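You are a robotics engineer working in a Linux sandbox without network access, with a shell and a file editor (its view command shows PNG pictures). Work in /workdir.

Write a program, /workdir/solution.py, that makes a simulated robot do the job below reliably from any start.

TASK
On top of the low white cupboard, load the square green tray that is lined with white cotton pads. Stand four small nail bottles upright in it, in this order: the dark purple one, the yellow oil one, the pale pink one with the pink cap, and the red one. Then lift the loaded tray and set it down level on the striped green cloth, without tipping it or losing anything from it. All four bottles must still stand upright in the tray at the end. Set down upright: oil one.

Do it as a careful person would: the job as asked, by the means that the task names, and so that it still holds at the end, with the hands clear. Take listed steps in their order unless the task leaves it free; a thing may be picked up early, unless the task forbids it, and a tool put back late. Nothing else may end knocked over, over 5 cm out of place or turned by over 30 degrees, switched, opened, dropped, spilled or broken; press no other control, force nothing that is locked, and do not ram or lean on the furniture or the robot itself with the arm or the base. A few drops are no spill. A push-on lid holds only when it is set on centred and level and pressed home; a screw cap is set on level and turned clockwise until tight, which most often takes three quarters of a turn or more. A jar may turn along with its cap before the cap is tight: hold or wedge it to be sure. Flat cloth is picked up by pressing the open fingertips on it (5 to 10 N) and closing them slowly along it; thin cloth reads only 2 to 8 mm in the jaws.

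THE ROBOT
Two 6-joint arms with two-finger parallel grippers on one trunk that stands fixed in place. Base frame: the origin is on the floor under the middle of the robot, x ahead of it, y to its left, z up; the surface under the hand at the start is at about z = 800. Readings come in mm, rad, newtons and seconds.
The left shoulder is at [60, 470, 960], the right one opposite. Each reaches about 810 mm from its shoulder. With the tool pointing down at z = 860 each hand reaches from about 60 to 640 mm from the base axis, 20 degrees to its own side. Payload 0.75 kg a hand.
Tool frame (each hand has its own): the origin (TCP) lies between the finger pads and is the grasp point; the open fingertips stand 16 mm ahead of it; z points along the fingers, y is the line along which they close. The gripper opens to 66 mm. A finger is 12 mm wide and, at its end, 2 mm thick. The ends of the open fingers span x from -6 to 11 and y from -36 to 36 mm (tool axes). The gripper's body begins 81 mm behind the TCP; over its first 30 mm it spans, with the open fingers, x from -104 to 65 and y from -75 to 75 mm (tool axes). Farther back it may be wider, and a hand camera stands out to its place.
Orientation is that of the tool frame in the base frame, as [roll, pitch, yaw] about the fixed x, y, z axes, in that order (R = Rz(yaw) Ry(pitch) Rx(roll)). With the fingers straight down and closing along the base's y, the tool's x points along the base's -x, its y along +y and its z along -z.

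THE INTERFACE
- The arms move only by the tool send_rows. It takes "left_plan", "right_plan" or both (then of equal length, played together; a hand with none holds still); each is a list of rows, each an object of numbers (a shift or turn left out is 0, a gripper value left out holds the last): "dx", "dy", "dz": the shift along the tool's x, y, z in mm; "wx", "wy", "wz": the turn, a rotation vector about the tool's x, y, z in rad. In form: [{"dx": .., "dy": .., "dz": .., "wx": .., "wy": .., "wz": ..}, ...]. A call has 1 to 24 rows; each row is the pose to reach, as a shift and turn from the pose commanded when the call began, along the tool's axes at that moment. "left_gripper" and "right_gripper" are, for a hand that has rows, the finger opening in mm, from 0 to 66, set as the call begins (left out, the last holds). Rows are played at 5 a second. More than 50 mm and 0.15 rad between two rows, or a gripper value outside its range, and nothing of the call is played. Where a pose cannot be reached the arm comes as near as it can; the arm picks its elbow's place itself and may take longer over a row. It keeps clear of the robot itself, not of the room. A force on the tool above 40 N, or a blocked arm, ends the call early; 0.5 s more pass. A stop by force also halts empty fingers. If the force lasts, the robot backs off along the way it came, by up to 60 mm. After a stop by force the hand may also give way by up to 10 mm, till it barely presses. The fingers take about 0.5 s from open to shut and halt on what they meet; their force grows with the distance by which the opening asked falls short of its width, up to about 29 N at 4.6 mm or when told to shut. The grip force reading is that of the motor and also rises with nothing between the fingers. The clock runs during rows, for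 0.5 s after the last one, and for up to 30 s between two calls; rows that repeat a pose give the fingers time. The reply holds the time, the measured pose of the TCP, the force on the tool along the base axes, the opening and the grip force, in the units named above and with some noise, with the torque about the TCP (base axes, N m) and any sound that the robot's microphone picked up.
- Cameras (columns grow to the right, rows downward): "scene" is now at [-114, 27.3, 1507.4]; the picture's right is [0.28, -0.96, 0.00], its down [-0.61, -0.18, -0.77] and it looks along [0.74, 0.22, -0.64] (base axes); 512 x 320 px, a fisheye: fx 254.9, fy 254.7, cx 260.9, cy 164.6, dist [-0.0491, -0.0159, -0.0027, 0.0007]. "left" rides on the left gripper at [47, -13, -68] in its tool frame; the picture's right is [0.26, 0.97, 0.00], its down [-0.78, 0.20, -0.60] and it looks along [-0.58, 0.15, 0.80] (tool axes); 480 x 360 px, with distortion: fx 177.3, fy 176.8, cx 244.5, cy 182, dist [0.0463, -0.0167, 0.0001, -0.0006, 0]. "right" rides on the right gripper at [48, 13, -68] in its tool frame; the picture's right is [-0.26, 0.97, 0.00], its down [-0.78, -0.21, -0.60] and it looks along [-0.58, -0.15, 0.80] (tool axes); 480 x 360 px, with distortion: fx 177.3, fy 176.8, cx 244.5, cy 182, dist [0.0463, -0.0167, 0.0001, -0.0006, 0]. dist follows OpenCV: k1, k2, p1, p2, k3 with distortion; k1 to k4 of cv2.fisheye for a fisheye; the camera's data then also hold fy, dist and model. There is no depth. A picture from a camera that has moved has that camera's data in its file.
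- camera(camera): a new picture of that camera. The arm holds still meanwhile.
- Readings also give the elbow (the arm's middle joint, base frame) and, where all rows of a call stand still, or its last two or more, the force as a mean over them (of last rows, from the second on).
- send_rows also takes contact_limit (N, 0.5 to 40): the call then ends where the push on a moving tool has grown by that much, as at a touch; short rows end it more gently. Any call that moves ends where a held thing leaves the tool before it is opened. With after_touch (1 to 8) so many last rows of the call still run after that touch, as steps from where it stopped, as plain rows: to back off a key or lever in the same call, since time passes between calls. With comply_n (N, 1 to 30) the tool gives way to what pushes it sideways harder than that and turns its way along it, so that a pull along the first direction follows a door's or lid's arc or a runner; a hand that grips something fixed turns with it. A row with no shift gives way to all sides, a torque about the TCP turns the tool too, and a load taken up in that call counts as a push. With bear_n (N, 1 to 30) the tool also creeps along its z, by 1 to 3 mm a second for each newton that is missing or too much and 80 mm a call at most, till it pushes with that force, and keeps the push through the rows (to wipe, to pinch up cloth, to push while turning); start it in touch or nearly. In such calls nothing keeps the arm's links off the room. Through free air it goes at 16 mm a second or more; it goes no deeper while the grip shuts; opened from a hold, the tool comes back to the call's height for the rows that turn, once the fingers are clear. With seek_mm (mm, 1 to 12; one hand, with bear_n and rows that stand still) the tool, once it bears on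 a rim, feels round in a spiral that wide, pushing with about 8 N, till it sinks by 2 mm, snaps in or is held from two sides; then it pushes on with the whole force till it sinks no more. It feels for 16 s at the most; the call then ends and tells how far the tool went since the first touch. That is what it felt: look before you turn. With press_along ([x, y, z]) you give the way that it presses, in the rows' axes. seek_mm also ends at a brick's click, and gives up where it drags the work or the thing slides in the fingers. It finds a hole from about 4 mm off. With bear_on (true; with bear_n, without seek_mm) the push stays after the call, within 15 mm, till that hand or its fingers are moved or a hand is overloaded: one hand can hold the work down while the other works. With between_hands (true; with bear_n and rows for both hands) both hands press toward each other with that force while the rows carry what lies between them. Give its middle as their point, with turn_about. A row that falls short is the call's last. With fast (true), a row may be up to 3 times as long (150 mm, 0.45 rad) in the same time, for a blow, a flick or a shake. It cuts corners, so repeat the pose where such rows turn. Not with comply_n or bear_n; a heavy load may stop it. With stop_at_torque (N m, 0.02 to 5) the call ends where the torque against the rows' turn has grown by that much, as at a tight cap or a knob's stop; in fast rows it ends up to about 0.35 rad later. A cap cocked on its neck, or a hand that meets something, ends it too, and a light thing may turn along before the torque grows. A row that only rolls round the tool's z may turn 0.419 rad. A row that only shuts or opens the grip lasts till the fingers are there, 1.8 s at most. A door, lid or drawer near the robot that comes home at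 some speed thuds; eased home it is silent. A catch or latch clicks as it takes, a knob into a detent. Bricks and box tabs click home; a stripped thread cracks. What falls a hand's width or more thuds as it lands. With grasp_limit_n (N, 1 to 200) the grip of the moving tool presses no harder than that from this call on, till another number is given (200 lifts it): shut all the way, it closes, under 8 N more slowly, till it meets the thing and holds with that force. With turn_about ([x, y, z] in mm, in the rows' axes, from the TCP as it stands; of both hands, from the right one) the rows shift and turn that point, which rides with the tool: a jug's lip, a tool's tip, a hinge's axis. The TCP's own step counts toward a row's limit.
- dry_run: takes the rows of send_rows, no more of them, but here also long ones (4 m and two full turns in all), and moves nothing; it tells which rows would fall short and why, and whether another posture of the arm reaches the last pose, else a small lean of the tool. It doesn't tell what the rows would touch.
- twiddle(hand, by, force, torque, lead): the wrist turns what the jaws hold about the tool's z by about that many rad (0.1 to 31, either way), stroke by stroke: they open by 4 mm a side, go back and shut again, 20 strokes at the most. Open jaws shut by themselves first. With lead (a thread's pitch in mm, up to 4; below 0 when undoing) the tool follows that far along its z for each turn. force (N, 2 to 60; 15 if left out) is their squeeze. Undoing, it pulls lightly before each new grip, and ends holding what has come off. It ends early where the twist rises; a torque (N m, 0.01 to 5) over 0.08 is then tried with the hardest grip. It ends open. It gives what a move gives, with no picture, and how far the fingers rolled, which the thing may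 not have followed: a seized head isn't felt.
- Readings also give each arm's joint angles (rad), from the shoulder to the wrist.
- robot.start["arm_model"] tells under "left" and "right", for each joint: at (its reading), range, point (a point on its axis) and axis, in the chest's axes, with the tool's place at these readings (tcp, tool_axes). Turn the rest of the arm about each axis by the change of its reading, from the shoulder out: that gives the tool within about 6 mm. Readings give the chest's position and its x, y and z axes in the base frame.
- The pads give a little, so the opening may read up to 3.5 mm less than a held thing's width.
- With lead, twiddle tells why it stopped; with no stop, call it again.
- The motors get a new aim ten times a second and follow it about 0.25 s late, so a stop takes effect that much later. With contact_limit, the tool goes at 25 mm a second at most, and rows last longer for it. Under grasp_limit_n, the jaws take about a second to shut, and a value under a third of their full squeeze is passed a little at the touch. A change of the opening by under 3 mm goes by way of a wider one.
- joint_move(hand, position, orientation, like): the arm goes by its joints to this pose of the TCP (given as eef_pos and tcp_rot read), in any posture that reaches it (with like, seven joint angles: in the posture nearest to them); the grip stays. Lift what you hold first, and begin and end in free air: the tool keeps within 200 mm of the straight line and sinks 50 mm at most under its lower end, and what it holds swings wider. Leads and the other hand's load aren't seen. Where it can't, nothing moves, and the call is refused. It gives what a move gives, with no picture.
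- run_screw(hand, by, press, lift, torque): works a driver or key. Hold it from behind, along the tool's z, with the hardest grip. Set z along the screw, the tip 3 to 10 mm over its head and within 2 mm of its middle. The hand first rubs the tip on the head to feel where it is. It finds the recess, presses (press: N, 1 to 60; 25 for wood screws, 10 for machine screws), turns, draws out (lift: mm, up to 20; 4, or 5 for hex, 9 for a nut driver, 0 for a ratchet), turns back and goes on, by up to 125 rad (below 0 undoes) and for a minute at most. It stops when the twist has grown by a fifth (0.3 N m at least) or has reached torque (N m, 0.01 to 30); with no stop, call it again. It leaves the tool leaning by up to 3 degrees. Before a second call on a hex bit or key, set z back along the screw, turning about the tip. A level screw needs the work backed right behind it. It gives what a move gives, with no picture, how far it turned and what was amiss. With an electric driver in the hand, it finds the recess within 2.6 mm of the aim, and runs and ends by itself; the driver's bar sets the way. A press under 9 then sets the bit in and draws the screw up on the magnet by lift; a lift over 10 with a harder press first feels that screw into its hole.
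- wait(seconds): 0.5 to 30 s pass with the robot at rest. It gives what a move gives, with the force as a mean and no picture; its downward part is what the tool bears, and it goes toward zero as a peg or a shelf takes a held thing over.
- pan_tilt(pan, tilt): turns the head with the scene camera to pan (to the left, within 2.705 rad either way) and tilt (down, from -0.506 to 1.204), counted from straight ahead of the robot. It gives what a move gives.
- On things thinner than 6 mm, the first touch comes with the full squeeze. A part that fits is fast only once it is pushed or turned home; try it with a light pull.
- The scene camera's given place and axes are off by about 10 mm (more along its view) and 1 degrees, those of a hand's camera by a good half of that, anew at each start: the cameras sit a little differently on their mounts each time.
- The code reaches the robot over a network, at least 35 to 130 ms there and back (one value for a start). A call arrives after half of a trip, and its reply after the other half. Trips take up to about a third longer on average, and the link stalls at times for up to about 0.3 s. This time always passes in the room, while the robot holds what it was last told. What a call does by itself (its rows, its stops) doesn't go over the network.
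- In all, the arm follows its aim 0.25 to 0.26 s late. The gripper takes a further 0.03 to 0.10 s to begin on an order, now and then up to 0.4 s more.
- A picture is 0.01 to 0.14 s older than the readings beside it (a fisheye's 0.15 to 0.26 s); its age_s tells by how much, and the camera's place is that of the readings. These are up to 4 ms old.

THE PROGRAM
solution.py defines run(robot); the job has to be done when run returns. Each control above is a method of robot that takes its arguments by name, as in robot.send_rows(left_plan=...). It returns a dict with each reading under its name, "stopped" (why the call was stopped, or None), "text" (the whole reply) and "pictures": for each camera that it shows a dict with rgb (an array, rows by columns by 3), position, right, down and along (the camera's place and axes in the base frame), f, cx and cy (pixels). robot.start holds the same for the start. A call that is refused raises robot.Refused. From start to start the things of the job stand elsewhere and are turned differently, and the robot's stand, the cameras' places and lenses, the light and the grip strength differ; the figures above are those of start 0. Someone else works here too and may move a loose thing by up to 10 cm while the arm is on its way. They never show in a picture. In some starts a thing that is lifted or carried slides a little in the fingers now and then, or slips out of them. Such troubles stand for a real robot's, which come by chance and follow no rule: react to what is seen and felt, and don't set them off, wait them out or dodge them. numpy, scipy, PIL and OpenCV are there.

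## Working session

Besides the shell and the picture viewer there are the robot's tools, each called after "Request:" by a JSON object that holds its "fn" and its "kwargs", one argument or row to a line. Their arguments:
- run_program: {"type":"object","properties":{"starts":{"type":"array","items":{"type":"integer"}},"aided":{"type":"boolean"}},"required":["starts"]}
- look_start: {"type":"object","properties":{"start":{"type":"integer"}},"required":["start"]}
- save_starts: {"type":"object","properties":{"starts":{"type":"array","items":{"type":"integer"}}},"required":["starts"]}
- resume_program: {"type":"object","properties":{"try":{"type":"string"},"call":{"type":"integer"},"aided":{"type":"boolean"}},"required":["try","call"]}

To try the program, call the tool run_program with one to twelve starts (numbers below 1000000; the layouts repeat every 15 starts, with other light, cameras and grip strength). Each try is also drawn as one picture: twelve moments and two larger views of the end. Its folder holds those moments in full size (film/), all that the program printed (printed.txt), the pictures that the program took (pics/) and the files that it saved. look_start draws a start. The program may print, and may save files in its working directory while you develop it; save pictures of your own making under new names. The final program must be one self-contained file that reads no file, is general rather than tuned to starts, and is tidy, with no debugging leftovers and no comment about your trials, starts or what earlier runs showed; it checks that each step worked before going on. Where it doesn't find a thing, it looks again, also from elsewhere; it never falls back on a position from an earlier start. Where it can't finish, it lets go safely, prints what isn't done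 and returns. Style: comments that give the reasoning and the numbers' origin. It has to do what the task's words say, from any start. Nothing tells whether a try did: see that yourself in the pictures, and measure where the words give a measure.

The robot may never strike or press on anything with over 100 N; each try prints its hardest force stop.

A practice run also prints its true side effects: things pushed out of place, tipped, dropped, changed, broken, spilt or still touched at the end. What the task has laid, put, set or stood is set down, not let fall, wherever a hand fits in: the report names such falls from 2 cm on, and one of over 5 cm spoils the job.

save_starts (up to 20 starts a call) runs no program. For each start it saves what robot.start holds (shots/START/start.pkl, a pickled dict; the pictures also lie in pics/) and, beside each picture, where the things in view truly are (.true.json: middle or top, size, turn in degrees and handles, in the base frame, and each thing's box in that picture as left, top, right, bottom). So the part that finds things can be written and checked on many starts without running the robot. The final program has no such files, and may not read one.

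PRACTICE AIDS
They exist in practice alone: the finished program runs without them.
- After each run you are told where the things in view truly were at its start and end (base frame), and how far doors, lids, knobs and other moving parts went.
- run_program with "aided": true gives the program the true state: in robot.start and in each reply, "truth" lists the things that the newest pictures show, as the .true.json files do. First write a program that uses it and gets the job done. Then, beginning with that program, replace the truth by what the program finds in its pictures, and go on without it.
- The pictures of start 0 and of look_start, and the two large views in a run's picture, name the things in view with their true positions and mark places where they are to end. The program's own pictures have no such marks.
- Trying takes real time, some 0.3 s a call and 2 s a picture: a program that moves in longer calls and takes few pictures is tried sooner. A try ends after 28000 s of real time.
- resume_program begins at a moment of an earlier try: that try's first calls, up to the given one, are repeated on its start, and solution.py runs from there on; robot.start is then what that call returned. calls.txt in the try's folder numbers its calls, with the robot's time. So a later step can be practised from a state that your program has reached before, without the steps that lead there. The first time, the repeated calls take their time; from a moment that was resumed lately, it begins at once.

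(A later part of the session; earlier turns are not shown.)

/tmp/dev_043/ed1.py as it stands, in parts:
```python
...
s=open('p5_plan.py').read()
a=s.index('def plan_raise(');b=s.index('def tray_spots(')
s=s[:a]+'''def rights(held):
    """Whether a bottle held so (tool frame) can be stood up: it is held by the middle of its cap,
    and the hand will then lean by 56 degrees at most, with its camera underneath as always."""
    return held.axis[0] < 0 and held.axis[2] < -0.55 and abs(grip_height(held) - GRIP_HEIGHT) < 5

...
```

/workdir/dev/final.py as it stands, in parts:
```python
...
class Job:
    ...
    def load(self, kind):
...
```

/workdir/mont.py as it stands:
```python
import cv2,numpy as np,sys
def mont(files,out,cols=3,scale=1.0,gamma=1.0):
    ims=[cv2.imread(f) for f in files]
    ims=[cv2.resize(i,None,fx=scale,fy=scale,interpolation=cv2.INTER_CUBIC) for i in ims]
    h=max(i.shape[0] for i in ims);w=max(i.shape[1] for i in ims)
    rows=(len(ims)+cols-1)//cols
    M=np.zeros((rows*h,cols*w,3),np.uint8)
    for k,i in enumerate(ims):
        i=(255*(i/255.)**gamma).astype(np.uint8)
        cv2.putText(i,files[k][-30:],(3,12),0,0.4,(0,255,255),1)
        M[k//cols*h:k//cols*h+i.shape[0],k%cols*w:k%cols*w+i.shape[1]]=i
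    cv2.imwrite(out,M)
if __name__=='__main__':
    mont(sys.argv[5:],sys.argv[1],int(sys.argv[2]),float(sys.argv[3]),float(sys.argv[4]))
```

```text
A step failed: the tray is not to be seen.
A step failed: the tray is not to be seen.
A step failed: the right arm was stopped: stopped in row 16 (right hand): the held thing left the tool; the commanded pose is now the measured one.
The four bottles stand in the tray, and the tray stands on the cloth.

start 47047: the program ran to its end; ended at 384 s after 199 calls; force stops 0; side effects: none; picture: runs/050_start47047/film.png
truly, at the start (base frame, mm): plum polish bottle middle [595.0, -140.0, 823.0], turned -90.0 degrees; pad tray top [477.0, -70.0, 804.0], turned 128.0 degrees; cuticle oil bottle middle [595.0, -40.0, 823.0], turned -90.0 degrees; pink gel bottle middle [550.0, 50.0, 823.0], turned -90.0 degrees; red polish bottle middle [440.0, 60.0, 823.0], turned -90.0 degrees; cotton pad tray middle [477.0, -70.0, 806.0], turned 128.0 degrees; small terry cloth middle [477.0, -302.0, 803.0], its own corners [[378.0, -198.0, 803.0], [372.0, -396.0, 803.0], [571.0, -402.0, 803.0], [577.0, -205.0, 803.0]], 100% lying open; spray bottle trigger middle [413.0, 260.0, 1025.0], turned to -0.0 degrees (shut 0.0, open 20.0); red polish brush middle [440.0, 60.0, 841.0], turned -90.0 degrees; spray bottle middle [450.0, 260.0, 935.0], turned 0.0 degrees; cotton pad middle [429.0, -66.0, 802.0], its own corners [[468.0, -68.0, 802.0], [432.0, -33.0, 802.0], [391.0, -63.0, 802.0], [427.0, -99.0, 802.0]], 100% lying open; cotton pad middle [477.0, -28.0, 802.0], its own corners [[514.0, -35.0, 802.0], [483.0, 5.0, 802.0], [439.0, -21.0, 802.0], [471.0, -61.0, 802.0]], 100% lying open; pink gel brush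 middle [550.0, 50.0, 841.0], turned -90.0 degrees; cotton pad middle [467.0, -113.0, 802.0], its own corners [[505.0, -117.0, 802.0], [471.0, -80.0, 802.0], [429.0, -108.0, 802.0], [463.0, -145.0, 802.0]], 100% lying open; cotton pad middle [514.0, -75.0, 802.0], its own corners [[551.0, -83.0, 802.0], [522.0, -43.0, 802.0], [477.0, -66.0, 802.0], [506.0, -107.0, 802.0]], 100% lying open; cuticle oil brush middle [595.0, -40.0, 841.0], turned -90.0 degrees
truly, at the end (base frame, mm): plum polish bottle middle [481.0, -321.0, 830.0], turned -101.0 degrees; pad tray top [479.0, -299.0, 809.0], turned 103.0 degrees; cuticle oil bottle middle [443.0, -356.0, 830.0], turned -111.0 degrees; pink gel bottle middle [466.0, -280.0, 830.0], turned -172.0 degrees; red polish bottle middle [421.0, -263.0, 830.0], turned -124.0 degrees; cotton pad tray middle [479.0, -299.0, 811.0], turned 103.0 degrees; small terry cloth middle [478.0, -302.0, 803.0], its own corners [[378.0, -198.0, 803.0], [373.0, -395.0, 803.0], [571.0, -402.0, 803.0], [577.0, -205.0, 803.0]], 100% lying open; spray bottle trigger middle [413.0, 260.0, 1025.0], turned to -0.0 degrees (shut 0.0, open 20.0); cuticle oil brush middle [442.0, -357.0, 847.0], turned -111.0 degrees; red polish brush middle [421.0, -263.0, 848.0], turned -124.0 degrees; plum polish brush middle [481.0, -321.0, 848.0], turned -101.0 degrees; pink gel brush middle [466.0, -280.0, 848.0], turned -172.0 degrees; cotton pad middle [455.0, -334.0, 807.0], its own corners [[487.0, -354.0, 807.0], [472.0, -306.0, 807.0], [425.0, -313.0, 807.0], [437.0, -361.0, 806.0]], 100% lying open; spray bottle middle [450.0, 260.0, 935.0], turned 0.0 degrees; cotton pad middle [442.0, -276.0, 807.0], its own corners [[475.0, -294.0, 807.0], [459.0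, -247.0, 807.0], [409.0, -257.0, 807.0], [426.0, -304.0, 807.0]], 100% lying open; cotton pad middle [515.0, -319.0, 807.0], its own corners [[545.0, -343.0, 807.0], [536.0, -294.0, 807.0], [485.0, -296.0, 807.0], [494.0, -345.0, 807.0]], 100% lying open
truly, parts that move: spray bottle trigger turns from 0 (shut) to 20 (open) degrees: -0 at the start, -0 to -0 on the way, -0 at the end; body lotion pump bottle pump slides from 0 (shut) to 13 (open) mm: -0 at the start, -0 to -0 on the way, -0 at the end
A step failed: the tray has moved.
A step failed: the place for the pink bottle is out of reach.
The four bottles stand in the tray, and the tray stands on the cloth.

start 48048: the program ran to its end; ended at 335 s after 172 calls; force stops 0; side effects: none; picture: runs/050_start48048/film.png
truly, at the start (base frame, mm): plum polish bottle middle [545.0, -90.0, 823.0], turned -90.0 degrees; pad tray top [415.0, -26.0, 804.0], turned -54.0 degrees; cuticle oil bottle middle [545.0, 10.0, 823.0], turned -90.0 degrees; pink gel bottle middle [500.0, 100.0, 823.0], turned -90.0 degrees; red polish bottle middle [390.0, 110.0, 823.0], turned -90.0 degrees; cotton pad tray middle [415.0, -26.0, 806.0], turned -54.0 degrees; small terry cloth middle [427.0, -252.0, 803.0], its own corners [[328.0, -148.0, 803.0], [322.0, -346.0, 803.0], [521.0, -352.0, 803.0], [527.0, -155.0, 803.0]], 100% lying open; spray bottle trigger middle [363.0, 310.0, 1025.0], turned to -0.0 degrees (shut 0.0, open 20.0); red polish brush middle [390.0, 110.0, 841.0], turned -90.0 degrees; cotton pad middle [414.0, -68.0, 802.0], its own corners [[376.0, -60.0, 802.0], [406.0, -100.0, 802.0], [451.0, -76.0, 802.0], [421.0, -36.0, 802.0]], 100% lying open; plum polish brush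 middle [545.0, -90.0, 841.0], turned -90.0 degrees; cotton pad middle [379.0, -20.0, 802.0], its own corners [[342.0, -10.0, 802.0], [369.0, -51.0, 802.0], [415.0, -30.0, 802.0], [387.0, 12.0, 802.0]], 100% lying open; spray bottle middle [400.0, 310.0, 935.0], turned 0.0 degrees; cotton pad middle [462.0, -32.0, 802.0], its own corners [[424.0, -28.0, 802.0], [458.0, -65.0, 802.0], [500.0, -37.0, 802.0], [466.0, 0.0, 802.0]], 100% lying open; pink gel brush middle [500.0, 100.0, 841.0], turned -90.0 degrees; cotton pad middle [427.0, 16.0, 802.0], its own corners [[389.0, 22.0, 802.0], [421.0, -17.0, 802.0], [465.0, 10.0, 802.0], [433.0, 49.0, 802.0]], 100% lying open
truly, at the end (base frame, mm): plum polish bottle middle [429.0, -268.0, 830.0], turned -106.0 degrees; pad tray top [430.0, -244.0, 809.0], turned -80.0 degrees; cuticle oil bottle middle [395.0, -295.0, 830.0], turned -110.0 degrees; pink gel bottle middle [426.0, -227.0, 830.0], turned -160.0 degrees; red polish bottle middle [383.0, -211.0, 830.0], turned -120.0 degrees; cotton pad tray middle [430.0, -244.0, 811.0], turned -80.0 degrees; small terry cloth middle [427.0, -252.0, 803.0], its own corners [[328.0, -149.0, 803.0], [322.0, -345.0, 803.0], [520.0, -352.0, 803.0], [527.0, -155.0, 803.0]], 100% lying open; cuticle oil brush middle [395.0, -295.0, 848.0], turned -110.0 degrees; plum polish brush middle [429.0, -267.0, 848.0], turned -106.0 degrees; red polish brush middle [383.0, -211.0, 848.0], turned -120.0 degrees; pink gel brush middle [426.0, -227.0, 848.0], turned -160.0 degrees; spray bottle middle [400.0, 310.0, 935.0], turned 0.0 degrees; cotton pad middle [409.0, -283.0, 807.0], its own corners [[378.0, -259.0, 807.0], [388.0, -308.0, 807.0], [439.0, -306.0, 807.0], [428.0, -257.0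, 807.0]], 100% lying open; cotton pad middle [399.0, -224.0, 807.0], its own corners [[371.0, -198.0, 807.0], [377.0, -248.0, 807.0], [427.0, -249.0, 807.0], [422.0, -199.0, 807.0]], 100% lying open; cotton pad middle [471.0, -271.0, 807.0], its own corners [[439.0, -250.0, 807.0], [452.0, -299.0, 807.0], [502.0, -293.0, 807.0], [489.0, -244.0, 807.0]], 100% lying open; cotton pad middle [459.0, -213.0, 807.0], its own corners [[428.0, -191.0, 807.0], [440.0, -240.0, 807.0], [490.0, -235.0, 807.0], [478.0, -186.0, 807.0]], 100% lying open
truly, parts that move: spray bottle trigger turns from 0 (shut) to 20 (open) degrees: -0 at the start, -0 to -0 on the way, -0 at the end; body lotion pump bottle pump slides from 0 (shut) to 13 (open) mm: -0 at the start, -0 to -0 on the way, -0 at the end
The four bottles stand in the tray, and the tray stands on the cloth.

start 49049: the program ran to its end; ended at 399 s after 210 calls; force stops 0; side effects: none; picture: runs/050_start49049/film.png
truly, at the start (base frame, mm): pad tray top [369.0, -166.0, 804.0], turned 3.0 degrees; pink gel bottle middle [450.0, 0.0, 823.0], turned -90.0 degrees; red polish bottle middle [340.0, 10.0, 823.0], turned -90.0 degrees; cotton pad tray middle [369.0, -166.0, 806.0], turned 3.0 degrees; small terry cloth middle [377.0, -352.0, 803.0], its own corners [[278.0, -248.0, 803.0], [272.0, -446.0, 803.0], [471.0, -452.0, 803.0], [477.0, -255.0, 803.0]], 100% lying open; spray bottle trigger middle [313.0, 210.0, 1025.0], turned to -0.0 degrees (shut 0.0, open 20.0); red polish brush middle [340.0, 10.0, 841.0], turned -90.0 degrees; pink gel brush middle [450.0, 0.0, 841.0], turned -90.0 degrees; spray bottle middle [350.0, 210.0, 935.0], turned 0.0 degrees; lid middle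 [570.0, 90.0, 927.0], turned -90.0 degrees; cuticle oil brush middle [495.0, -90.0, 841.0], turned -90.0 degrees; polish remover bottle middle [570.0, 90.0, 866.0], turned -90.0 degrees; cotton pad middle [340.0, -133.0, 802.0], its own corners [[315.0, -162.0, 802.0], [365.0, -156.0, 802.0], [366.0, -105.0, 802.0], [316.0, -111.0, 802.0]], 100% lying open; cotton pad middle [400.0, -130.0, 802.0], its own corners [[376.0, -160.0, 802.0], [425.0, -151.0, 802.0], [424.0, -100.0, 802.0], [374.0, -109.0, 802.0]], 100% lying open; cotton bud box lid middle [570.0, -30.0, 819.0], turned -90.0 degrees; body lotion pump bottle middle [570.0, 210.0, 888.0], turned -90.0 degrees
truly, at the end (base frame, mm): plum polish bottle middle [343.0, -308.0, 830.0], turned -75.0 degrees; pad tray top [378.0, -348.0, 809.0], turned 0.0 degrees; cuticle oil bottle middle [357.0, -345.0, 830.0], turned -44.0 degrees; pink gel bottle middle [404.0, -343.0, 830.0], turned -132.0 degrees; red polish bottle middle [422.0, -309.0, 830.0], turned -95.0 degrees; cotton pad tray middle [378.0, -348.0, 811.0], turned 0.0 degrees; small terry cloth middle [377.0, -352.0, 803.0], its own corners [[278.0, -248.0, 803.0], [272.0, -446.0, 803.0], [471.0, -452.0, 803.0], [477.0, -255.0, 803.0]], 100% lying open; spray bottle trigger middle [313.0, 210.0, 1025.0], turned to -0.0 degrees (shut 0.0, open 20.0); cuticle oil brush middle [357.0, -345.0, 848.0], turned -44.0 degrees; spray bottle middle [350.0, 210.0, 935.0], turned 0.0 degrees; plum polish brush middle [343.0, -308.0, 848.0], turned -75.0 degrees; pink gel brush middle [404.0, -343.0, 848.0], turned -132.0 degrees; red polish brush middle [422.0, -309.0, 848.0], turned -95.0 degrees; cotton pad middle [351.0, -374.0, 807.0], its own corners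 [[321.0, -398.0, 807.0], [371.0, -401.0, 807.0], [381.0, -351.0, 807.0], [331.0, -348.0, 807.0]], 100% lying open; cotton pad middle [354.0, -312.0, 807.0], its own corners [[326.0, -338.0, 807.0], [376.0, -335.0, 807.0], [382.0, -287.0, 807.0], [332.0, -288.0, 807.0]], 100% lying open; body lotion pump bottle pump middle [570.0, 220.0, 998.0], slid to -0.0 (shut 0.0, open 13.0)
truly, parts that move: spray bottle trigger turns from 0 (shut) to 20 (open) degrees: -0 at the start, -0 to -0 on the way, -0 at the end; body lotion pump bottle pump slides from 0 (shut) to 13 (open) mm: -0 at the start, -0 to -0 on the way, -0 at the end
A step failed: the tray is not under the purple bottle.
The four bottles stand in the tray, and the tray stands on the cloth.

start 50050: the program ran to its end; ended at 328 s after 174 calls; force stops 0; side effects: none; picture: runs/050_start50050/film.png
truly, at the start (base frame, mm): pad tray top [434.0, -56.0, 804.0], turned 168.0 degrees; cuticle oil bottle middle [545.0, 10.0, 823.0], turned -90.0 degrees; pink gel bottle middle [500.0, 100.0, 823.0], turned -90.0 degrees; red polish bottle middle [390.0, 110.0, 823.0], turned -90.0 degrees; cotton pad tray middle [434.0, -56.0, 806.0], turned 168.0 degrees; small terry cloth middle [427.0, -252.0, 803.0], its own corners [[328.0, -148.0, 803.0], [322.0, -346.0, 803.0], [521.0, -352.0, 803.0], [527.0, -155.0, 803.0]], 100% lying open; red polish brush middle [390.0, 110.0, 841.0], turned -90.0 degrees; spray bottle trigger middle [363.0, 310.0, 1025.0], turned to -0.0 degrees (shut 0.0, open 20.0); pink gel brush middle [500.0, 100.0, 841.0], turned -90.0 degrees; cotton pad middle [407.0, -24.0, 802.0], its own corners [[440.0, -5.0, 802.0], [391.0, 5.0, 802.0],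 [374.0, -43.0, 802.0], [423.0, -53.0, 802.0]], 100% lying open; cotton pad middle [395.0, -83.0, 802.0], its own corners [[426.0, -60.0, 802.0], [376.0, -56.0, 802.0], [364.0, -105.0, 802.0], [414.0, -110.0, 802.0]], 100% lying open; spray bottle middle [400.0, 310.0, 935.0], turned 0.0 degrees; cotton pad middle [453.0, -95.0, 802.0], its own corners [[485.0, -75.0, 802.0], [435.0, -67.0, 802.0], [421.0, -116.0, 802.0], [471.0, -123.0, 802.0]], 100% lying open; cuticle oil brush middle [545.0, 10.0, 841.0], turned -90.0 degrees; cotton pad middle [465.0, -36.0, 802.0], its own corners [[500.0, -19.0, 802.0], [451.0, -6.0, 802.0], [431.0, -53.0, 802.0], [480.0, -66.0, 802.0]], 100% lying open; plum polish brush middle [545.0, -90.0, 841.0], turned -90.0 degrees
truly, at the end (base frame, mm): plum polish bottle middle [427.0, -223.0, 830.0], turned -73.0 degrees; pad tray top [429.0, -250.0, 809.0], turned 175.0 degrees; cuticle oil bottle middle [421.0, -271.0, 830.0], turned -80.0 degrees; pink gel bottle middle [400.0, -205.0, 830.0], turned -115.0 degrees; red polish bottle middle [387.0, -284.0, 830.0], turned -95.0 degrees; cotton pad tray middle [429.0, -250.0, 811.0], turned 175.0 degrees; small terry cloth middle [428.0, -252.0, 803.0], its own corners [[329.0, -148.0, 803.0], [323.0, -345.0, 803.0], [521.0, -352.0, 803.0], [527.0, -155.0, 803.0]], 100% lying open; red polish brush middle [387.0, -284.0, 848.0], turned -95.0 degrees; cuticle oil brush middle [421.0, -271.0, 848.0], turned -80.0 degrees; pink gel brush middle [400.0, -205.0, 848.0], turned -115.0 degrees; plum polish brush middle [427.0, -223.0, 848.0], turned -73.0 degrees; cotton pad middle [393.0, -281.0, 807.0], its own corners [[421.0, -254.0, 807.0], [371.0, -256.0, 807.0], [365.0, -307.0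, 807.0], [416.0, -305.0, 807.0]], 100% lying open; spray bottle middle [400.0, 310.0, 935.0], turned 0.0 degrees; cotton pad middle [397.0, -222.0, 807.0], its own corners [[428.0, -200.0, 807.0], [378.0, -195.0, 807.0], [369.0, -243.0, 807.0], [416.0, -248.0, 807.0]], 100% lying open; cotton pad middle [453.0, -285.0, 807.0], its own corners [[482.0, -261.0, 807.0], [431.0, -260.0, 807.0], [423.0, -310.0, 807.0], [474.0, -311.0, 807.0]], 100% lying open; cotton pad middle [458.0, -227.0, 807.0], its own corners [[489.0, -206.0, 807.0], [439.0, -200.0, 807.0], [426.0, -249.0, 807.0], [476.0, -255.0, 807.0]], 100% lying open
truly, parts that move: spray bottle trigger turns from 0 (shut) to 20 (open) degrees: -0 at the start, -0 to -0 on the way, -0 at the end; body lotion pump bottle pump slides from 0 (shut) to 13 (open) mm: -0 at the start, -0 to -0 on the way, -0 at the end
The four bottles stand in the tray, and the tray stands on the cloth.

start 51051: the program ran to its end; ended at 381 s after 194 calls; force stops 0; side effects: none; picture: runs/050_start51051/film.png
truly, at the start (base frame, mm): plum polish bottle middle [545.0, -90.0, 823.0], turned -90.0 degrees; pad tray top [431.0, -58.0, 804.0], turned 68.0 degrees; cuticle oil bottle middle [545.0, 10.0, 823.0], turned -90.0 degrees; pink gel bottle middle [500.0, 100.0, 823.0], turned -90.0 degrees; red polish bottle middle [390.0, 110.0, 823.0], turned -90.0 degrees; cotton pad tray middle [431.0, -58.0, 806.0], turned 68.0 degrees; small terry cloth middle [427.0, -252.0, 803.0], its own corners [[328.0, -148.0, 803.0], [322.0, -346.0, 803.0], [521.0, -352.0, 803.0], [527.0, -155.0, 803.0]], 100% lying open; red polish brush middle [390.0, 110.0, 841.0], turned -90.0 degrees; spray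 bottle trigger middle [363.0, 310.0, 1025.0], turned to -0.0 degrees (shut 0.0, open 20.0); pink gel brush middle [500.0, 100.0, 841.0], turned -90.0 degrees; cotton pad middle [389.0, -70.0, 802.0], its own corners [[404.0, -106.0, 802.0], [420.0, -58.0, 802.0], [374.0, -35.0, 802.0], [359.0, -83.0, 802.0]], 100% lying open; cotton pad middle [411.0, -15.0, 802.0], its own corners [[428.0, -49.0, 802.0], [441.0, 0.0, 802.0], [394.0, 20.0, 802.0], [381.0, -29.0, 802.0]], 100% lying open; cotton pad middle [445.0, -92.0, 802.0], its own corners [[457.0, -129.0, 802.0], [477.0, -83.0, 802.0], [434.0, -56.0, 802.0], [414.0, -102.0, 802.0]], 100% lying open; spray bottle middle [400.0, 310.0, 935.0], turned 0.0 degrees; cuticle oil brush middle [545.0, 10.0, 841.0], turned -90.0 degrees; cotton pad middle [467.0, -37.0, 802.0], its own corners [[481.0, -73.0, 802.0], [499.0, -25.0, 802.0], [454.0, -1.0, 802.0], [436.0, -48.0, 802.0]], 100% lying open
truly, at the end (base frame, mm): plum polish bottle middle [417.0, -225.0, 830.0], turned -57.0 degrees; pad tray top [423.0, -246.0, 809.0], turned 90.0 degrees; cuticle oil bottle middle [413.0, -268.0, 830.0], turned -71.0 degrees; pink gel bottle middle [385.0, -203.0, 830.0], turned -112.0 degrees; red polish bottle middle [377.0, -288.0, 830.0], turned -104.0 degrees; cotton pad tray middle [423.0, -246.0, 811.0], turned 90.0 degrees; small terry cloth middle [427.0, -252.0, 803.0], its own corners [[328.0, -148.0, 803.0], [322.0, -346.0, 803.0], [521.0, -352.0, 803.0], [527.0, -155.0, 803.0]], 100% lying open; red polish brush middle [377.0, -288.0, 848.0], turned -104.0 degrees; cuticle oil brush middle [413.0, -268.0, 848.0], turned -71.0 degrees; spray bottle trigger middle [363.0, 310.0, 1025.0], turned to -0.0 degrees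 (shut 0.0, open 20.0); plum polish brush middle [417.0, -225.0, 848.0], turned -57.0 degrees; pink gel brush middle [385.0, -203.0, 848.0], turned -112.0 degrees; cotton pad middle [384.0, -273.0, 807.0], its own corners [[409.0, -302.0, 807.0], [406.0, -252.0, 807.0], [363.0, -245.0, 807.0], [360.0, -294.0, 807.0]], 100% lying open; cotton pad middle [389.0, -214.0, 807.0], its own corners [[418.0, -240.0, 807.0], [412.0, -189.0, 807.0], [362.0, -188.0, 807.0], [367.0, -238.0, 807.0]], 100% lying open; cotton pad middle [447.0, -275.0, 807.0], its own corners [[471.0, -306.0, 807.0], [474.0, -256.0, 807.0], [424.0, -245.0, 807.0], [421.0, -296.0, 807.0]], 100% lying open; cotton pad middle [448.0, -213.0, 807.0], its own corners [[473.0, -243.0, 807.0], [473.0, -192.0, 807.0], [423.0, -184.0, 807.0], [423.0, -235.0, 807.0]], 100% lying open
truly, parts that move: spray bottle trigger turns from 0 (shut) to 20 (open) degrees: -0 at the start, -0 to -0 on the way, -0 at the end; body lotion pump bottle pump slides from 0 (shut) to 13 (open) mm: -0 at the start, -0 to -0 on the way, -0 at the end
The four bottles stand in the tray, and the tray stands on the cloth.

start 52052: the program ran to its end; ended at 361 s after 190 calls; force stops 0; side effects: none; picture: runs/050_start52052/film.png
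truly, at the start (base frame, mm): plum polish bottle middle [545.0, -90.0, 823.0], turned -90.0 degrees; pad tray top [411.0, -8.0, 804.0], turned -90.0 degrees; cuticle oil bottle middle [545.0, 10.0, 823.0], turned -90.0 degrees; pink gel bottle middle [500.0, 100.0, 823.0], turned -90.0 degrees; red polish bottle middle [390.0, 110.0, 823.0], turned -90.0 degrees; cotton pad tray middle [411.0, -8.0, 806.0], turned -90.0 degrees; small terry cloth middle [427.0, -252.0, 803.0], its own corners [[328.0, -148.0, 803.0], [322.0, -346.0, 803.0], [521.0, -352.0, 803.0], [527.0, -155.0, 803.0]], 100% lying open; red polish brush middle [390.0, 110.0, 841.0], turned -90.0 degrees; spray bottle trigger middle [363.0, 310.0, 1025.0], turned to -0.0 degrees (shut 0.0, open 20.0); spray bottle middle [400.0, 310.0, 935.0], turned 0.0 degrees; pink gel brush middle [500.0, 100.0, 841.0], turned -90.0 degrees; cotton pad middle [385.0, 18.0, 802.0], its own corners [[361.0, 48.0, 802.0], [359.0, -2.0, 802.0], [409.0, -11.0, 802.0], [410.0, 39.0, 802.0]], 100% lying open; cotton pad middle [445.0, 19.0, 802.0], its own corners [[418.0, 46.0, 802.0], [422.0, -4.0, 802.0], [472.0, -8.0, 802.0], [469.0, 43.0, 802.0]], 100% lying open; cotton pad middle [386.0, -41.0, 802.0], its own corners [[360.0, -13.0, 802.0], [361.0, -64.0, 802.0], [411.0, -70.0, 802.0], [410.0, -19.0, 802.0]], 100% lying open; cuticle oil brush middle [545.0, 10.0, 841.0], turned -90.0 degrees; cotton pad middle [446.0, -41.0, 802.0], its own corners [[417.0, -15.0, 802.0], [423.0, -65.0, 802.0], [474.0, -66.0, 802.0], [468.0, -16.0, 802.0]], 100% lying open
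truly, at the end (base frame, mm): plum polish bottle middle [418.0, -224.0, 830.0], turned -73.0 degrees; pad tray top [426.0, -245.0, 809.0], turned -90.0 degrees; cuticle oil bottle middle [419.0, -272.0, 830.0], turned -83.0 degrees; pink gel bottle middle [378.0, -294.0, 830.0], turned -84.0 degrees; red polish bottle middle [379.0, -203.0, 830.0], turned -131.0 degrees; cotton pad tray middle [426.0, -245.0, 811.0], turned -90.0 degrees; small terry cloth middle [428.0, -252.0, 803.0], its own corners [[328.0, -148.0, 803.0], [322.0, -346.0, 803.0], [521.0, -352.0, 803.0], [527.0, -155.0, 803.0]], 100% lying open; spray bottle trigger middle [363.0, 310.0, 1025.0], turned to -0.0 degrees (shut 0.0, open 20.0); pink gel brush middle [377.0, -294.0, 847.0], turned -84.0 degrees; cuticle oil brush middle [419.0, -271.0, 848.0], turned -83.0 degrees; red polish brush middle [379.0, -203.0, 848.0], turned -131.0 degrees; plum polish brush middle [418.0, -224.0, 848.0], turned -73.0 degrees; cotton pad middle [400.0, -283.0, 807.0], its own corners [[374.0, -255.0, 807.0], [376.0, -305.0, 806.0], [426.0, -308.0, 810.0], [425.0, -261.0, 807.0]], 100% lying open; spray bottle middle [400.0, 310.0, 935.0], turned 0.0 degrees; cotton pad middle [400.0, -223.0, 807.0], its own corners [[376.0, -193.0, 807.0], [374.0, -243.0, 807.0], [424.0, -253.0, 807.0], [426.0, -202.0, 807.0]], 100% lying open; cotton pad middle [463.0, -281.0, 807.0], its own corners [[436.0, -253.0, 807.0], [439.0, -303.0, 807.0], [489.0, -308.0, 807.0], [486.0, -257.0, 807.0]], 100% lying open
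truly, parts that move: spray bottle trigger turns from 0 (shut) to 20 (open) degrees: -0 at the start, -0 to -0 on the way, -0 at the end; body lotion pump bottle pump slides from 0 (shut) to 13 (open) mm: -0 at the start, -0 to -0 on the way, -0 at the end
The four bottles stand in the tray, and the tray stands on the cloth.

start 53053: the program ran to its end; ended at 339 s after 176 calls; force stops 0; side effects: none; picture: runs/050_start53053/film.png
truly, at the start (base frame, mm): plum polish bottle middle [495.0, -90.0, 823.0], turned -90.0 degrees; pad tray top [356.0, -25.0, 804.0], turned -178.0 degrees; cuticle oil bottle middle [495.0, 10.0, 823.0], turned -90.0 degrees; pink gel bottle middle [450.0, 100.0, 823.0], turned -90.0 degrees; red polish bottle middle [340.0, 110.0, 823.0], turned -90.0 degrees; cotton pad tray middle [356.0, -25.0, 806.0], turned -178.0 degrees; small terry cloth middle [377.0, -252.0, 803.0], its own corners [[278.0, -148.0, 803.0], [272.0, -346.0, 803.0], [471.0, -352.0, 803.0], [477.0, -155.0, 803.0]], 100% lying open; spray bottle trigger middle [313.0, 310.0, 1025.0], turned to -0.0 degrees (shut 0.0, open 20.0); red polish brush middle [340.0, 110.0, 841.0], turned -90.0 degrees; cotton pad middle [324.0, -61.0, 802.0], its own corners [[349.0, -31.0, 802.0], [299.0, -39.0, 802.0], [299.0, -89.0, 802.0], [349.0, -82.0, 802.0]], 100% lying open; plum polish brush middle [495.0, -90.0, 841.0], turned -90.0 degrees; cotton pad middle [384.0, -59.0, 802.0], its own corners [[410.0, -31.0, 802.0], [360.0, -35.0, 802.0], [358.0, -86.0, 802.0], [408.0, -81.0, 802.0]], 100% lying open; cotton pad middle [322.0, 0.0, 802.0], its own corners [[350.0, 26.0, 802.0], [299.0, 24.0, 802.0], [294.0, -26.0, 802.0], [345.0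, -24.0, 802.0]], 100% lying open; cotton pad middle [382.0, 2.0, 802.0], its own corners [[411.0, 27.0, 802.0], [361.0, 27.0, 802.0], [353.0, -23.0, 802.0], [403.0, -23.0, 802.0]], 100% lying open; cuticle oil brush middle [495.0, 10.0, 841.0], turned -90.0 degrees; pink gel brush middle [450.0, 100.0, 841.0], turned -90.0 degrees
truly, at the end (base frame, mm): plum polish bottle middle [339.0, -284.0, 830.0], turned -75.0 degrees; pad tray top [381.0, -244.0, 809.0], turned 180.0 degrees; cuticle oil bottle middle [376.0, -266.0, 830.0], turned -114.0 degrees; pink gel bottle middle [343.0, -200.0, 830.0], turned -85.0 degrees; red polish bottle middle [373.0, -219.0, 830.0], turned -54.0 degrees; cotton pad tray middle [381.0, -244.0, 811.0], turned 180.0 degrees; small terry cloth middle [377.0, -252.0, 803.0], its own corners [[278.0, -148.0, 803.0], [272.0, -346.0, 803.0], [471.0, -352.0, 803.0], [477.0, -155.0, 803.0]], 100% lying open; spray bottle trigger middle [313.0, 310.0, 1025.0], turned to -0.0 degrees (shut 0.0, open 20.0); plum polish brush middle [339.0, -284.0, 848.0], turned -75.0 degrees; cuticle oil brush middle [376.0, -266.0, 848.0], turned -114.0 degrees; red polish brush middle [373.0, -219.0, 848.0], turned -54.0 degrees; pink gel brush middle [343.0, -200.0, 848.0], turned -85.0 degrees; spray bottle middle [350.0, 310.0, 935.0], turned 0.0 degrees; cotton pad middle [345.0, -279.0, 807.0], its own corners [[371.0, -251.0, 807.0], [321.0, -256.0, 807.0], [319.0, -306.0, 807.0], [369.0, -301.0, 807.0]], 100% lying open; cotton pad middle [344.0, -220.0, 807.0], its own corners [[371.0, -196.0, 807.0], [321.0, -197.0, 807.0], [320.0, -244.0, 807.0], [367.0, -244.0, 807.0]], 100% lying open; cotton pad middle [405.0, -280.0, 807.0], its own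 corners [[432.0, -253.0, 807.0], [382.0, -256.0, 807.0], [377.0, -306.0, 807.0], [428.0, -304.0, 807.0]], 100% lying open
truly, parts that move: spray bottle trigger turns from 0 (shut) to 20 (open) degrees: -0 at the start, -0 to -0 on the way, -0 at the end; body lotion pump bottle pump slides from 0 (shut) to 13 (open) mm: -0 at the start, -0 to -0 on the way, -0 at the end
The four bottles stand in the tray, and the tray stands on the cloth.

start 54054: the program ran to its end; ended at 342 s after 181 calls; force stops 0; side effects: none; picture: runs/050_start54054/film.png
truly, at the start (base frame, mm): plum polish bottle middle [495.0, -140.0, 823.0], turned -90.0 degrees; pad tray top [364.0, -69.0, 804.0], turned -74.0 degrees; cuticle oil bottle middle [495.0, -40.0, 823.0], turned -90.0 degrees; pink gel bottle middle [450.0, 50.0, 823.0], turned -90.0 degrees; red polish bottle middle [340.0, 60.0, 823.0], turned -90.0 degrees; cotton pad tray middle [364.0, -69.0, 806.0], turned -74.0 degrees; small terry cloth middle [377.0, -302.0, 803.0], its own corners [[278.0, -198.0, 803.0], [272.0, -396.0, 803.0], [471.0, -402.0, 803.0], [477.0, -205.0, 803.0]], 100% lying open; spray bottle trigger middle [313.0, 260.0, 1025.0], turned to -0.0 degrees (shut 0.0, open 20.0); red polish brush middle [340.0, 60.0, 841.0], turned -90.0 degrees; spray bottle middle [350.0, 260.0, 935.0], turned 0.0 degrees; cotton pad middle [349.0, -108.0, 802.0], its own corners [[316.0, -88.0, 802.0], [331.0, -136.0, 802.0], [381.0, -128.0, 802.0], [366.0, -80.0, 802.0]], 100% lying open; pink gel brush middle [450.0, 50.0, 841.0], turned -90.0 degrees; plum polish brush middle [495.0, -140.0, 841.0], turned -90.0 degrees; cotton pad middle [332.0, -51.0, 802.0], its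 own corners [[300.0, -29.0, 802.0], [312.0, -78.0, 802.0], [363.0, -73.0, 802.0], [351.0, -24.0, 802.0]], 100% lying open; cotton pad middle [406.0, -91.0, 802.0], its own corners [[372.0, -74.0, 802.0], [391.0, -120.0, 802.0], [441.0, -108.0, 802.0], [421.0, -61.0, 802.0]], 100% lying open; cuticle oil brush middle [495.0, -40.0, 841.0], turned -90.0 degrees
truly, at the end (base frame, mm): plum polish bottle middle [327.0, -343.0, 830.0], turned -84.0 degrees; pad tray top [376.0, -294.0, 809.0], turned -89.0 degrees; cuticle oil bottle middle [368.0, -318.0, 830.0], turned -96.0 degrees; pink gel bottle middle [326.0, -252.0, 830.0], turned -99.0 degrees; red polish bottle middle [366.0, -276.0, 830.0], turned -51.0 degrees; cotton pad tray middle [376.0, -294.0, 811.0], turned -89.0 degrees; small terry cloth middle [377.0, -302.0, 803.0], its own corners [[278.0, -198.0, 803.0], [272.0, -396.0, 803.0], [471.0, -402.0, 803.0], [477.0, -205.0, 803.0]], 100% lying open; spray bottle trigger middle [313.0, 260.0, 1025.0], turned to -0.0 degrees (shut 0.0, open 20.0); plum polish brush middle [327.0, -343.0, 848.0], turned -84.0 degrees; cuticle oil brush middle [368.0, -317.0, 848.0], turned -96.0 degrees; pink gel brush middle [326.0, -252.0, 848.0], turned -99.0 degrees; red polish brush middle [366.0, -276.0, 848.0], turned -51.0 degrees; spray bottle middle [350.0, 260.0, 935.0], turned 0.0 degrees; cotton pad middle [348.0, -331.0, 807.0], its own corners [[322.0, -303.0, 807.0], [323.0, -354.0, 807.0], [374.0, -357.0, 810.0], [372.0, -309.0, 807.0]], 100% lying open; cotton pad middle [347.0, -273.0, 807.0], its own corners [[323.0, -243.0, 807.0], [321.0, -293.0, 807.0], [371.0, -302.0, 807.0], [373.0, -252.0, 807.0]], 100% lying open; cotton pad middle [409.0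, -330.0, 807.0], its own corners [[381.0, -305.0, 807.0], [387.0, -355.0, 807.0], [438.0, -356.0, 807.0], [431.0, -306.0, 807.0]], 100% lying open
truly, parts that move: spray bottle trigger turns from 0 (shut) to 20 (open) degrees: -0 at the start, -0 to -0 on the way, -0 at the end; body lotion pump bottle pump slides from 0 (shut) to 13 (open) mm: -0 at the start, -0 to -0 on the way, -0 at the end
The four bottles stand in the tray, and the tray stands on the cloth.

start 55055: the program ran to its end; ended at 343 s after 174 calls; force stops 0; side effects: none; picture: runs/050_start55055/film.png
truly, at the start (base frame, mm): plum polish bottle middle [545.0, -90.0, 823.0], turned -90.0 degrees; pad tray top [431.0, -25.0, 804.0], turned -107.0 degrees; cuticle oil bottle middle [545.0, 10.0, 823.0], turned -90.0 degrees; pink gel bottle middle [500.0, 100.0, 823.0], turned -90.0 degrees; red polish bottle middle [390.0, 110.0, 823.0], turned -90.0 degrees; cotton pad tray middle [431.0, -25.0, 806.0], turned -107.0 degrees; small terry cloth middle [427.0, -252.0, 803.0], its own corners [[328.0, -148.0, 803.0], [322.0, -346.0, 803.0], [521.0, -352.0, 803.0], [527.0, -155.0, 803.0]], 100% lying open; red polish brush middle [390.0, 110.0, 841.0], turned -90.0 degrees; spray bottle trigger middle [363.0, 310.0, 1025.0], turned to -0.0 degrees (shut 0.0, open 20.0); pink gel brush middle [500.0, 100.0, 841.0], turned -90.0 degrees; spray bottle middle [400.0, 310.0, 935.0], turned 0.0 degrees; cotton pad middle [414.0, 8.0, 802.0], its own corners [[399.0, 43.0, 802.0], [383.0, -4.0, 802.0], [428.0, -27.0, 802.0], [444.0, 20.0, 802.0]], 100% lying open; cotton pad middle [397.0, -50.0, 802.0], its own corners [[380.0, -15.0, 802.0], [367.0, -63.0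, 802.0], [413.0, -84.0, 802.0], [427.0, -35.0, 802.0]], 100% lying open; cotton pad middle [472.0, -9.0, 802.0], its own corners [[453.0, 25.0, 802.0], [442.0, -25.0, 802.0], [490.0, -43.0, 802.0], [501.0, 7.0, 802.0]], 100% lying open; lid middle [620.0, 190.0, 927.0], turned -90.0 degrees; cotton pad middle [455.0, -66.0, 802.0], its own corners [[435.0, -34.0, 802.0], [426.0, -83.0, 802.0], [475.0, -99.0, 802.0], [483.0, -49.0, 802.0]], 100% lying open
truly, at the end (base frame, mm): plum polish bottle middle [448.0, -256.0, 830.0], turned -67.0 degrees; pad tray top [426.0, -248.0, 809.0], turned -95.0 degrees; cuticle oil bottle middle [463.0, -294.0, 830.0], turned -63.0 degrees; pink gel bottle middle [408.0, -250.0, 830.0], turned -95.0 degrees; red polish bottle middle [384.0, -291.0, 830.0], turned -87.0 degrees; cotton pad tray middle [426.0, -248.0, 811.0], turned -95.0 degrees; small terry cloth middle [428.0, -252.0, 803.0], its own corners [[328.0, -148.0, 803.0], [322.0, -346.0, 803.0], [521.0, -352.0, 803.0], [527.0, -155.0, 803.0]], 100% lying open; red polish brush middle [384.0, -291.0, 848.0], turned -87.0 degrees; pink gel brush middle [408.0, -250.0, 848.0], turned -95.0 degrees; plum polish brush middle [448.0, -256.0, 848.0], turned -67.0 degrees; cuticle oil brush middle [463.0, -294.0, 848.0], turned -63.0 degrees; spray bottle middle [400.0, 310.0, 935.0], turned 0.0 degrees; cotton pad middle [398.0, -283.0, 807.0], its own corners [[374.0, -255.0, 807.0], [374.0, -305.0, 807.0], [423.0, -310.0, 807.0], [422.0, -263.0, 807.0]], 100% lying open; cotton pad middle [403.0, -222.0, 807.0], its own corners [[381.0, -191.0, 807.0], [375.0, -241.0, 807.0], [424.0, -254.0, 807.0], [430.0, -204.0, 807.0]], 100% lying open; cotton pad middle [458.0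, -284.0, 807.0], its own corners [[431.0, -256.0, 807.0], [434.0, -307.0, 807.0], [484.0, -312.0, 807.0], [482.0, -261.0, 807.0]], 100% lying open; cotton pad middle [462.0, -224.0, 807.0], its own corners [[437.0, -195.0, 807.0], [437.0, -246.0, 807.0], [487.0, -253.0, 807.0], [487.0, -203.0, 807.0]], 100% lying open
truly, parts that move: spray bottle trigger turns from 0 (shut) to 20 (open) degrees: -0 at the start, -0 to -0 on the way, -0 at the end; body lotion pump bottle pump slides from 0 (shut) to 13 (open) mm: -0 at the start, -0 to -0 on the way, -0 at the end
The four bottles stand in the tray, and the tray stands on the cloth.
```

```bash
cd /workdir; grep -v "camera$\|send_rows$" runs/050_start46046/calls.txt | head; ls runs/050_start46046/film; sed -n 140,160p runs/050_start46046/calls.txt
```

```text
00_0s.png
01_53s.png
02_141s.png
03_223s.png
04_345s.png
05_547s.png
06_835s.png
07_1046s.png
08_1300s.png
09_1606s.png
10_2088s.png
11_2461s.png
140 272.6 s camera
141 276.9 s send_rows
142 277.1 s camera
143 281.0 s send_rows
144 281.1 s camera
145 286.9 s send_rows
146 288.7 s send_rows
147 290.3 s send_rows
148 293.4 s send_rows
149 295.0 s send_rows
150 295.1 s camera
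151 295.3 s camera
152 298.2 s send_rows
153 299.9 s send_rows
154 301.7 s send_rows
155 304.2 s send_rows
156 305.6 s send_rows
157 308.1 s send_rows
158 310.3 s send_rows
159 312.0 s send_rows
160 312.1 s camera
```

View /workdir/runs/050_start46046/film.png

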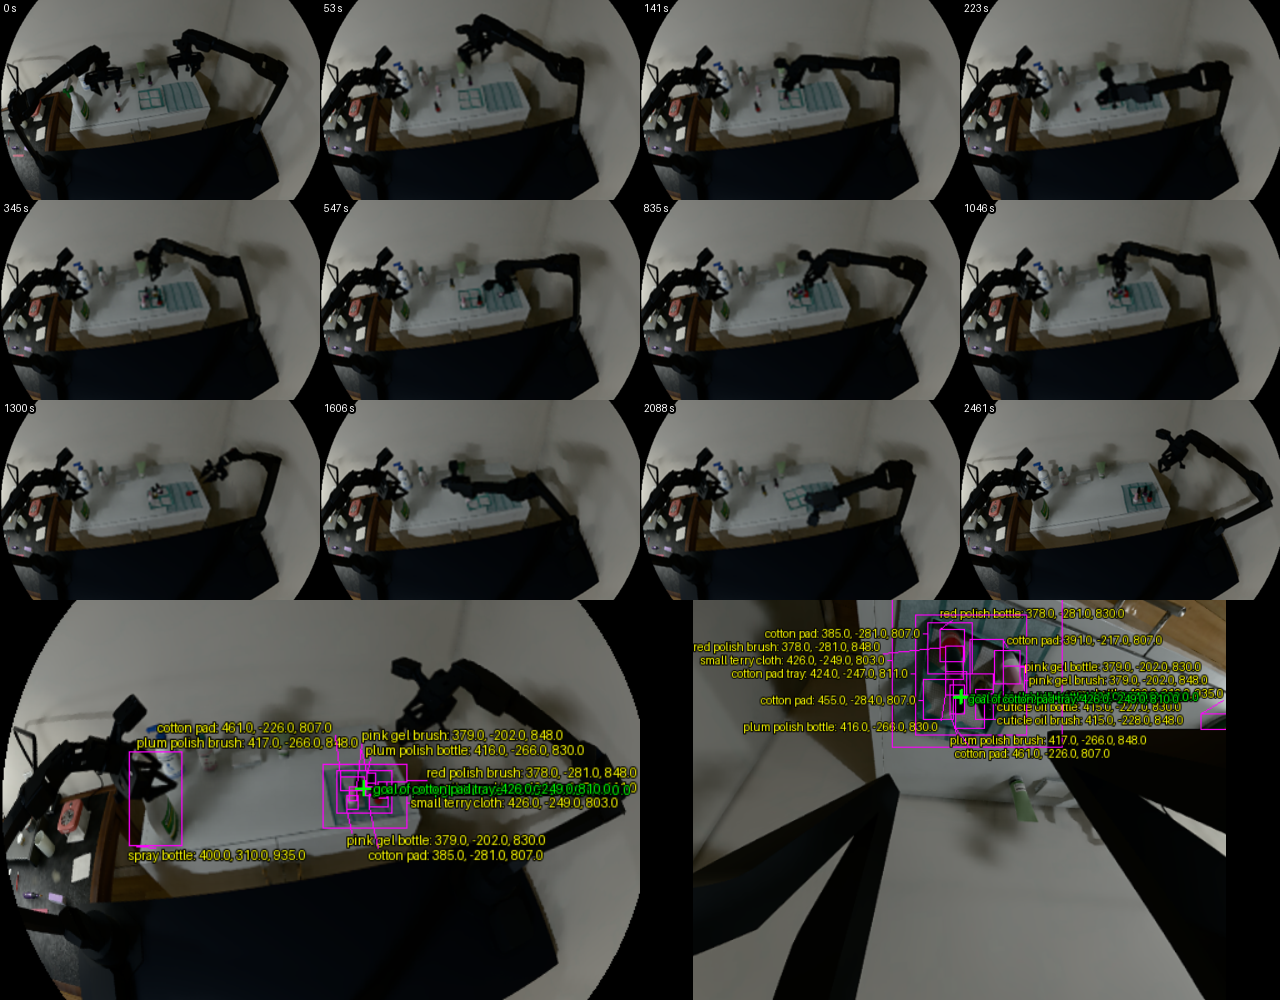

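```bash
cd /workdir; python3 - <<'E'
import json,glob,os,numpy as np
d='runs/050_start46046'
for f in sorted(glob.glob(d+'/pics/*_right.json'),key=lambda f:int(os.path.basename(f).split('_')[0])):
    j=json.load(open(f));p=np.array(j['position']);a=np.array(j['along'])
    if p[2]<935 and -0.86<a[2]<-0.74: print(os.path.basename(f),p.round(0),a.round(2))
E
cat runs/050_start46046/pics/160_right.json; ls runs/050_start46046/pics | wc -l;  ls runs/050_start46046/pics | tail -3
```

```text
192_right.json [ 357. -120.  882.] [ 0.2   0.59 -0.79]
224_right.json [ 543. -145.  921.] [-0.53  0.34 -0.78]
434_right.json [ 357. -118.  882.] [ 0.2   0.59 -0.78]
663_right.json [ 433. -115.  925.] [-0.24  0.47 -0.85]
860_right.json [378. -50. 922.] [ 0.55 -0.14 -0.82]
880_right.json [370. -60. 925.] [ 0.57 -0.05 -0.82]
1061_right.json [ 363. -162.  884.] [ 0.1   0.62 -0.78]
672
995_right.png
996_left.json
996_left.pngcat: runs/050_start46046/pics/160_right.json: No such file or directory
```

```bash
cd /workdir; python3 - <<'E'
import json,glob,os,numpy as np
d='runs/050_start46046'
fs=sorted(glob.glob(d+'/pics/*_right.json'),key=lambda f:int(os.path.basename(f).split('_')[0]))
calls=[l.split() for l in open(d+'/calls.txt')];cam=[c for c in calls if c[-1]=='camera']
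al=sorted(glob.glob(d+'/pics/*.json'),key=lambda f:int(os.path.basename(f).split('_')[0]))
al=[f for f in al if not os.path.basename(f).startswith('000')]
print(len(cam),len(al))
out=[]
for f,c in zip(al,cam):
    j=json.load(open(f));p=np.array(j['position']);n=os.path.basename(f)[:-5]
    if 'right' in n and int(n.split('_')[0])>180 and p[2]<1000: out.append('%s@%s(%ss) %d,%d,%d'%(n.split('_')[0],c[0],c[1].split('.')[0],*p))
print('; '.join(out))
E
cd runs/050_start46046/pics; ls | grep png | sort -n | awk -F_ '$1>=186 && $1<=204' | tr '\n' ' '; ls | grep png | sort -n | awk -F_ '$1>=428 && $1<=446' | tr '\n' ' '
```

```text
333 333
181@150(295s) 355,-120,942; 192@160(312s) 356,-120,882; 206@172(345s) 478,-158,980; 208@174(349s) 422,-110,985; 210@176(353s) 400,-43,979; 213@179(362s) 473,-209,981; 216@181(366s) 436,-146,990; 218@183(371s) 402,-90,980; 224@188(389s) 542,-144,921; 247@209(445s) 443,-306,930; 257@218(472s) 456,27,916; 281@240(523s) 503,-78,931; 308@265(589s) 451,-338,922; 318@274(616s) 459,-59,921; 328@284(636s) 462,-130,970; 331@286(640s) 486,-111,907; 335@290(646s) 486,-111,930; 341@296(657s) 377,-132,930; 349@304(670s) 355,-153,968; 352@306(673s) 454,-53,949; 354@308(677s) 477,-31,890; 357@311(682s) 476,-31,912; 363@317(696s) 423,-132,915; 370@324(707s) 422,-161,963; 374@327(714s) 302,-45,970; 376@329(717s) 328,-39,911; 379@332(722s) 328,-39,931; 382@335(726s) 334,-29,930; 390@343(738s) 302,-32,974; 392@345(743s) 315,-171,971; 394@347(746s) 334,-151,910; 396@349(748s) 334,-154,913; 398@351(750s) 332,-155,912; 402@354(754s) 332,-154,931; 405@357(756s) 343,-153,932; 411@363(766s) 321,-174,975; 425@376(792s) 355,-119,942; 434@385(807s) 357,-118,882; 456@406(867s) 464,-193,977; 458@408(872s) 426,-132,988; 460@410(876s) 391,-76,978; 465@414(892s) 466,-197,975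; 467@416(897s) 427,-136,989; 469@418(901s) 392,-79,978; 474@423(918s) 581,-248,992; 478@427(927s) 463,-33,934; 485@433(948s) 316,-141,975; 487@435(953s) 269,-76,995; 489@437(957s) 209,-54,977; 493@441(971s) 465,-234,975; 495@443(976s) 446,-158,991; 497@445(980s) 399,-113,979; 514@460(1046s) 448,-173,977; 516@462(1050s) 406,-114,987; 518@464(1054s) 369,-61,978; 521@467(1066s) 448,-268,976; 523@469(1070s) 434,-191,994; 525@471(1074s) 389,-143,978; 530@476(1095s) 510,-243,908; 555@500(1159s) 445,-339,928; 575@519(1206s) 439,-243,973; 577@521(1210s) 420,-165,993; 579@523(1215s) 373,-122,973; 586@529(1233s) 584,-249,989; 590@533(1242s) 465,-32,929; 596@539(1263s) 468,-190,972; 598@541(1267s) 429,-128,987; 600@543(1271s) 394,-74,971; 603@546(1282s) 373,-415,976; 605@548(1286s) 378,-335,993; 607@550(1290s) 347,-280,974; 612@554(1305s) 453,-388,919; 631@573(1354s) 489,-220,975; 633@575(1358s) 455,-156,986; 635@577(1363s) 425,-99,975; 642@583(1385s) 504,-83,930; 663@604(1439s) 432,-115,924; 682@622(1488s) 521,-195,915; 708@647(1563s) 305,-275,924; 717@656(1594s) 456,2,923; 746@684(1660s) 362,-21,999; 752@690(1678s) 438,-65,993; 781@718(1755s) 438,-64,993; 800@736(1803s) 463,-166,978; 802@738(1807s) 414,-112,987; 804@740(1811s) 384,-53,980; 809@745(1825s) 427,-77,913; 831@766(1890s) 298,-256,924; 840@775(1919s) 410,42,916; 860@795(1964s) 377,-50,922; 880@814(2007s) 369,-60,924; 906@840(2078s) 307,-233,923; 916@849(2106s) 314,81,900; 930@863(2134s) 461,-68,953; 932@865(2138s) 483,-50,902; 934@867(2140s) 482,-51,896; 937@870(2144s) 480,-49,917; 945@878(2161s) 370,-171,917; 954@887(2176s) 350,-186,959; 956@889(2180s) 418,-9,944; 958@891(2183s) 436,10,884; 964@897(2194s) 438,11,905; 973@905(2213s) 354,-58,906; 979@911(2223s) 321,-47,951; 981@913(2228s) 341,15,959; 983@915(2232s) 355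,37,896; 985@917(2234s) 356,35,898; 987@919(2236s) 355,37,901; 989@921(2238s) 355,35,898; 995@927(2248s) 355,36,918; 1003@935(2265s) 317,-87,916; 1009@941(2274s) 288,-96,959; 1011@943(2279s) 329,-340,968; 1013@945(2282s) 354,-325,910; 1015@947(2284s) 353,-325,912; 1017@949(2286s) 353,-326,913; 1019@951(2288s) 353,-325,913; 1025@957(2297s) 351,-323,930; 1031@963(2310s) 344,-192,929; 1039@970(2322s) 322,-205,967; 1051@982(2348s) 361,-165,941; 1061@992(2365s) 362,-162,884; 1092@1022(2445s) 362,-19,997
192_right.png 196_left.png 199_right.png 201_right.png 203_right.png 434_right.png 439_left.png 441_right.png 443_right.png 446_right.png 
```

```bash
cd /workdir/runs/050_start46046/pics; python3 /workdir/mont.py /workdir/view/a.png 4 1 0.6 181_right.png 192_right.png 199_right.png 201_right.png 425_right.png 434_right.png 441_right.png 443_right.png 1051_right.png 1061_right.png 1092_right.png 224_right.png; sed -n '157,166p;383,390p;990,1003p' ../calls.txt | tr '\n' ';'
```

```text
157 308.1 s send_rows;158 310.3 s send_rows;159 312.0 s send_rows;160 312.1 s camera;161 316.0 s send_rows;162 319.5 s send_rows;163 321.4 s send_rows;164 321.5 s camera;165 327.0 s send_rows;166 327.1 s camera;383 805.9 s send_rows;384 807.8 s send_rows;385 807.9 s camera;386 811.9 s send_rows;387 815.7 s send_rows;388 819.1 s send_rows;389 821.0 s send_rows;390 821.1 s camera;990 2363.4 s send_rows;991 2365.2 s send_rows;992 2365.4 s camera;993 2369.3 s send_rows;994 2372.1 s send_rows;995 2375.0 s send_rows;996 2378.0 s send_rows;997 2380.9 s send_rows;998 2383.4 s send_rows;999 2385.0 s send_rows;1000 2387.3 s send_rows;1001 2388.7 s send_rows;1002 2391.2 s send_rows;1003 2395.4 s send_rows;
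```

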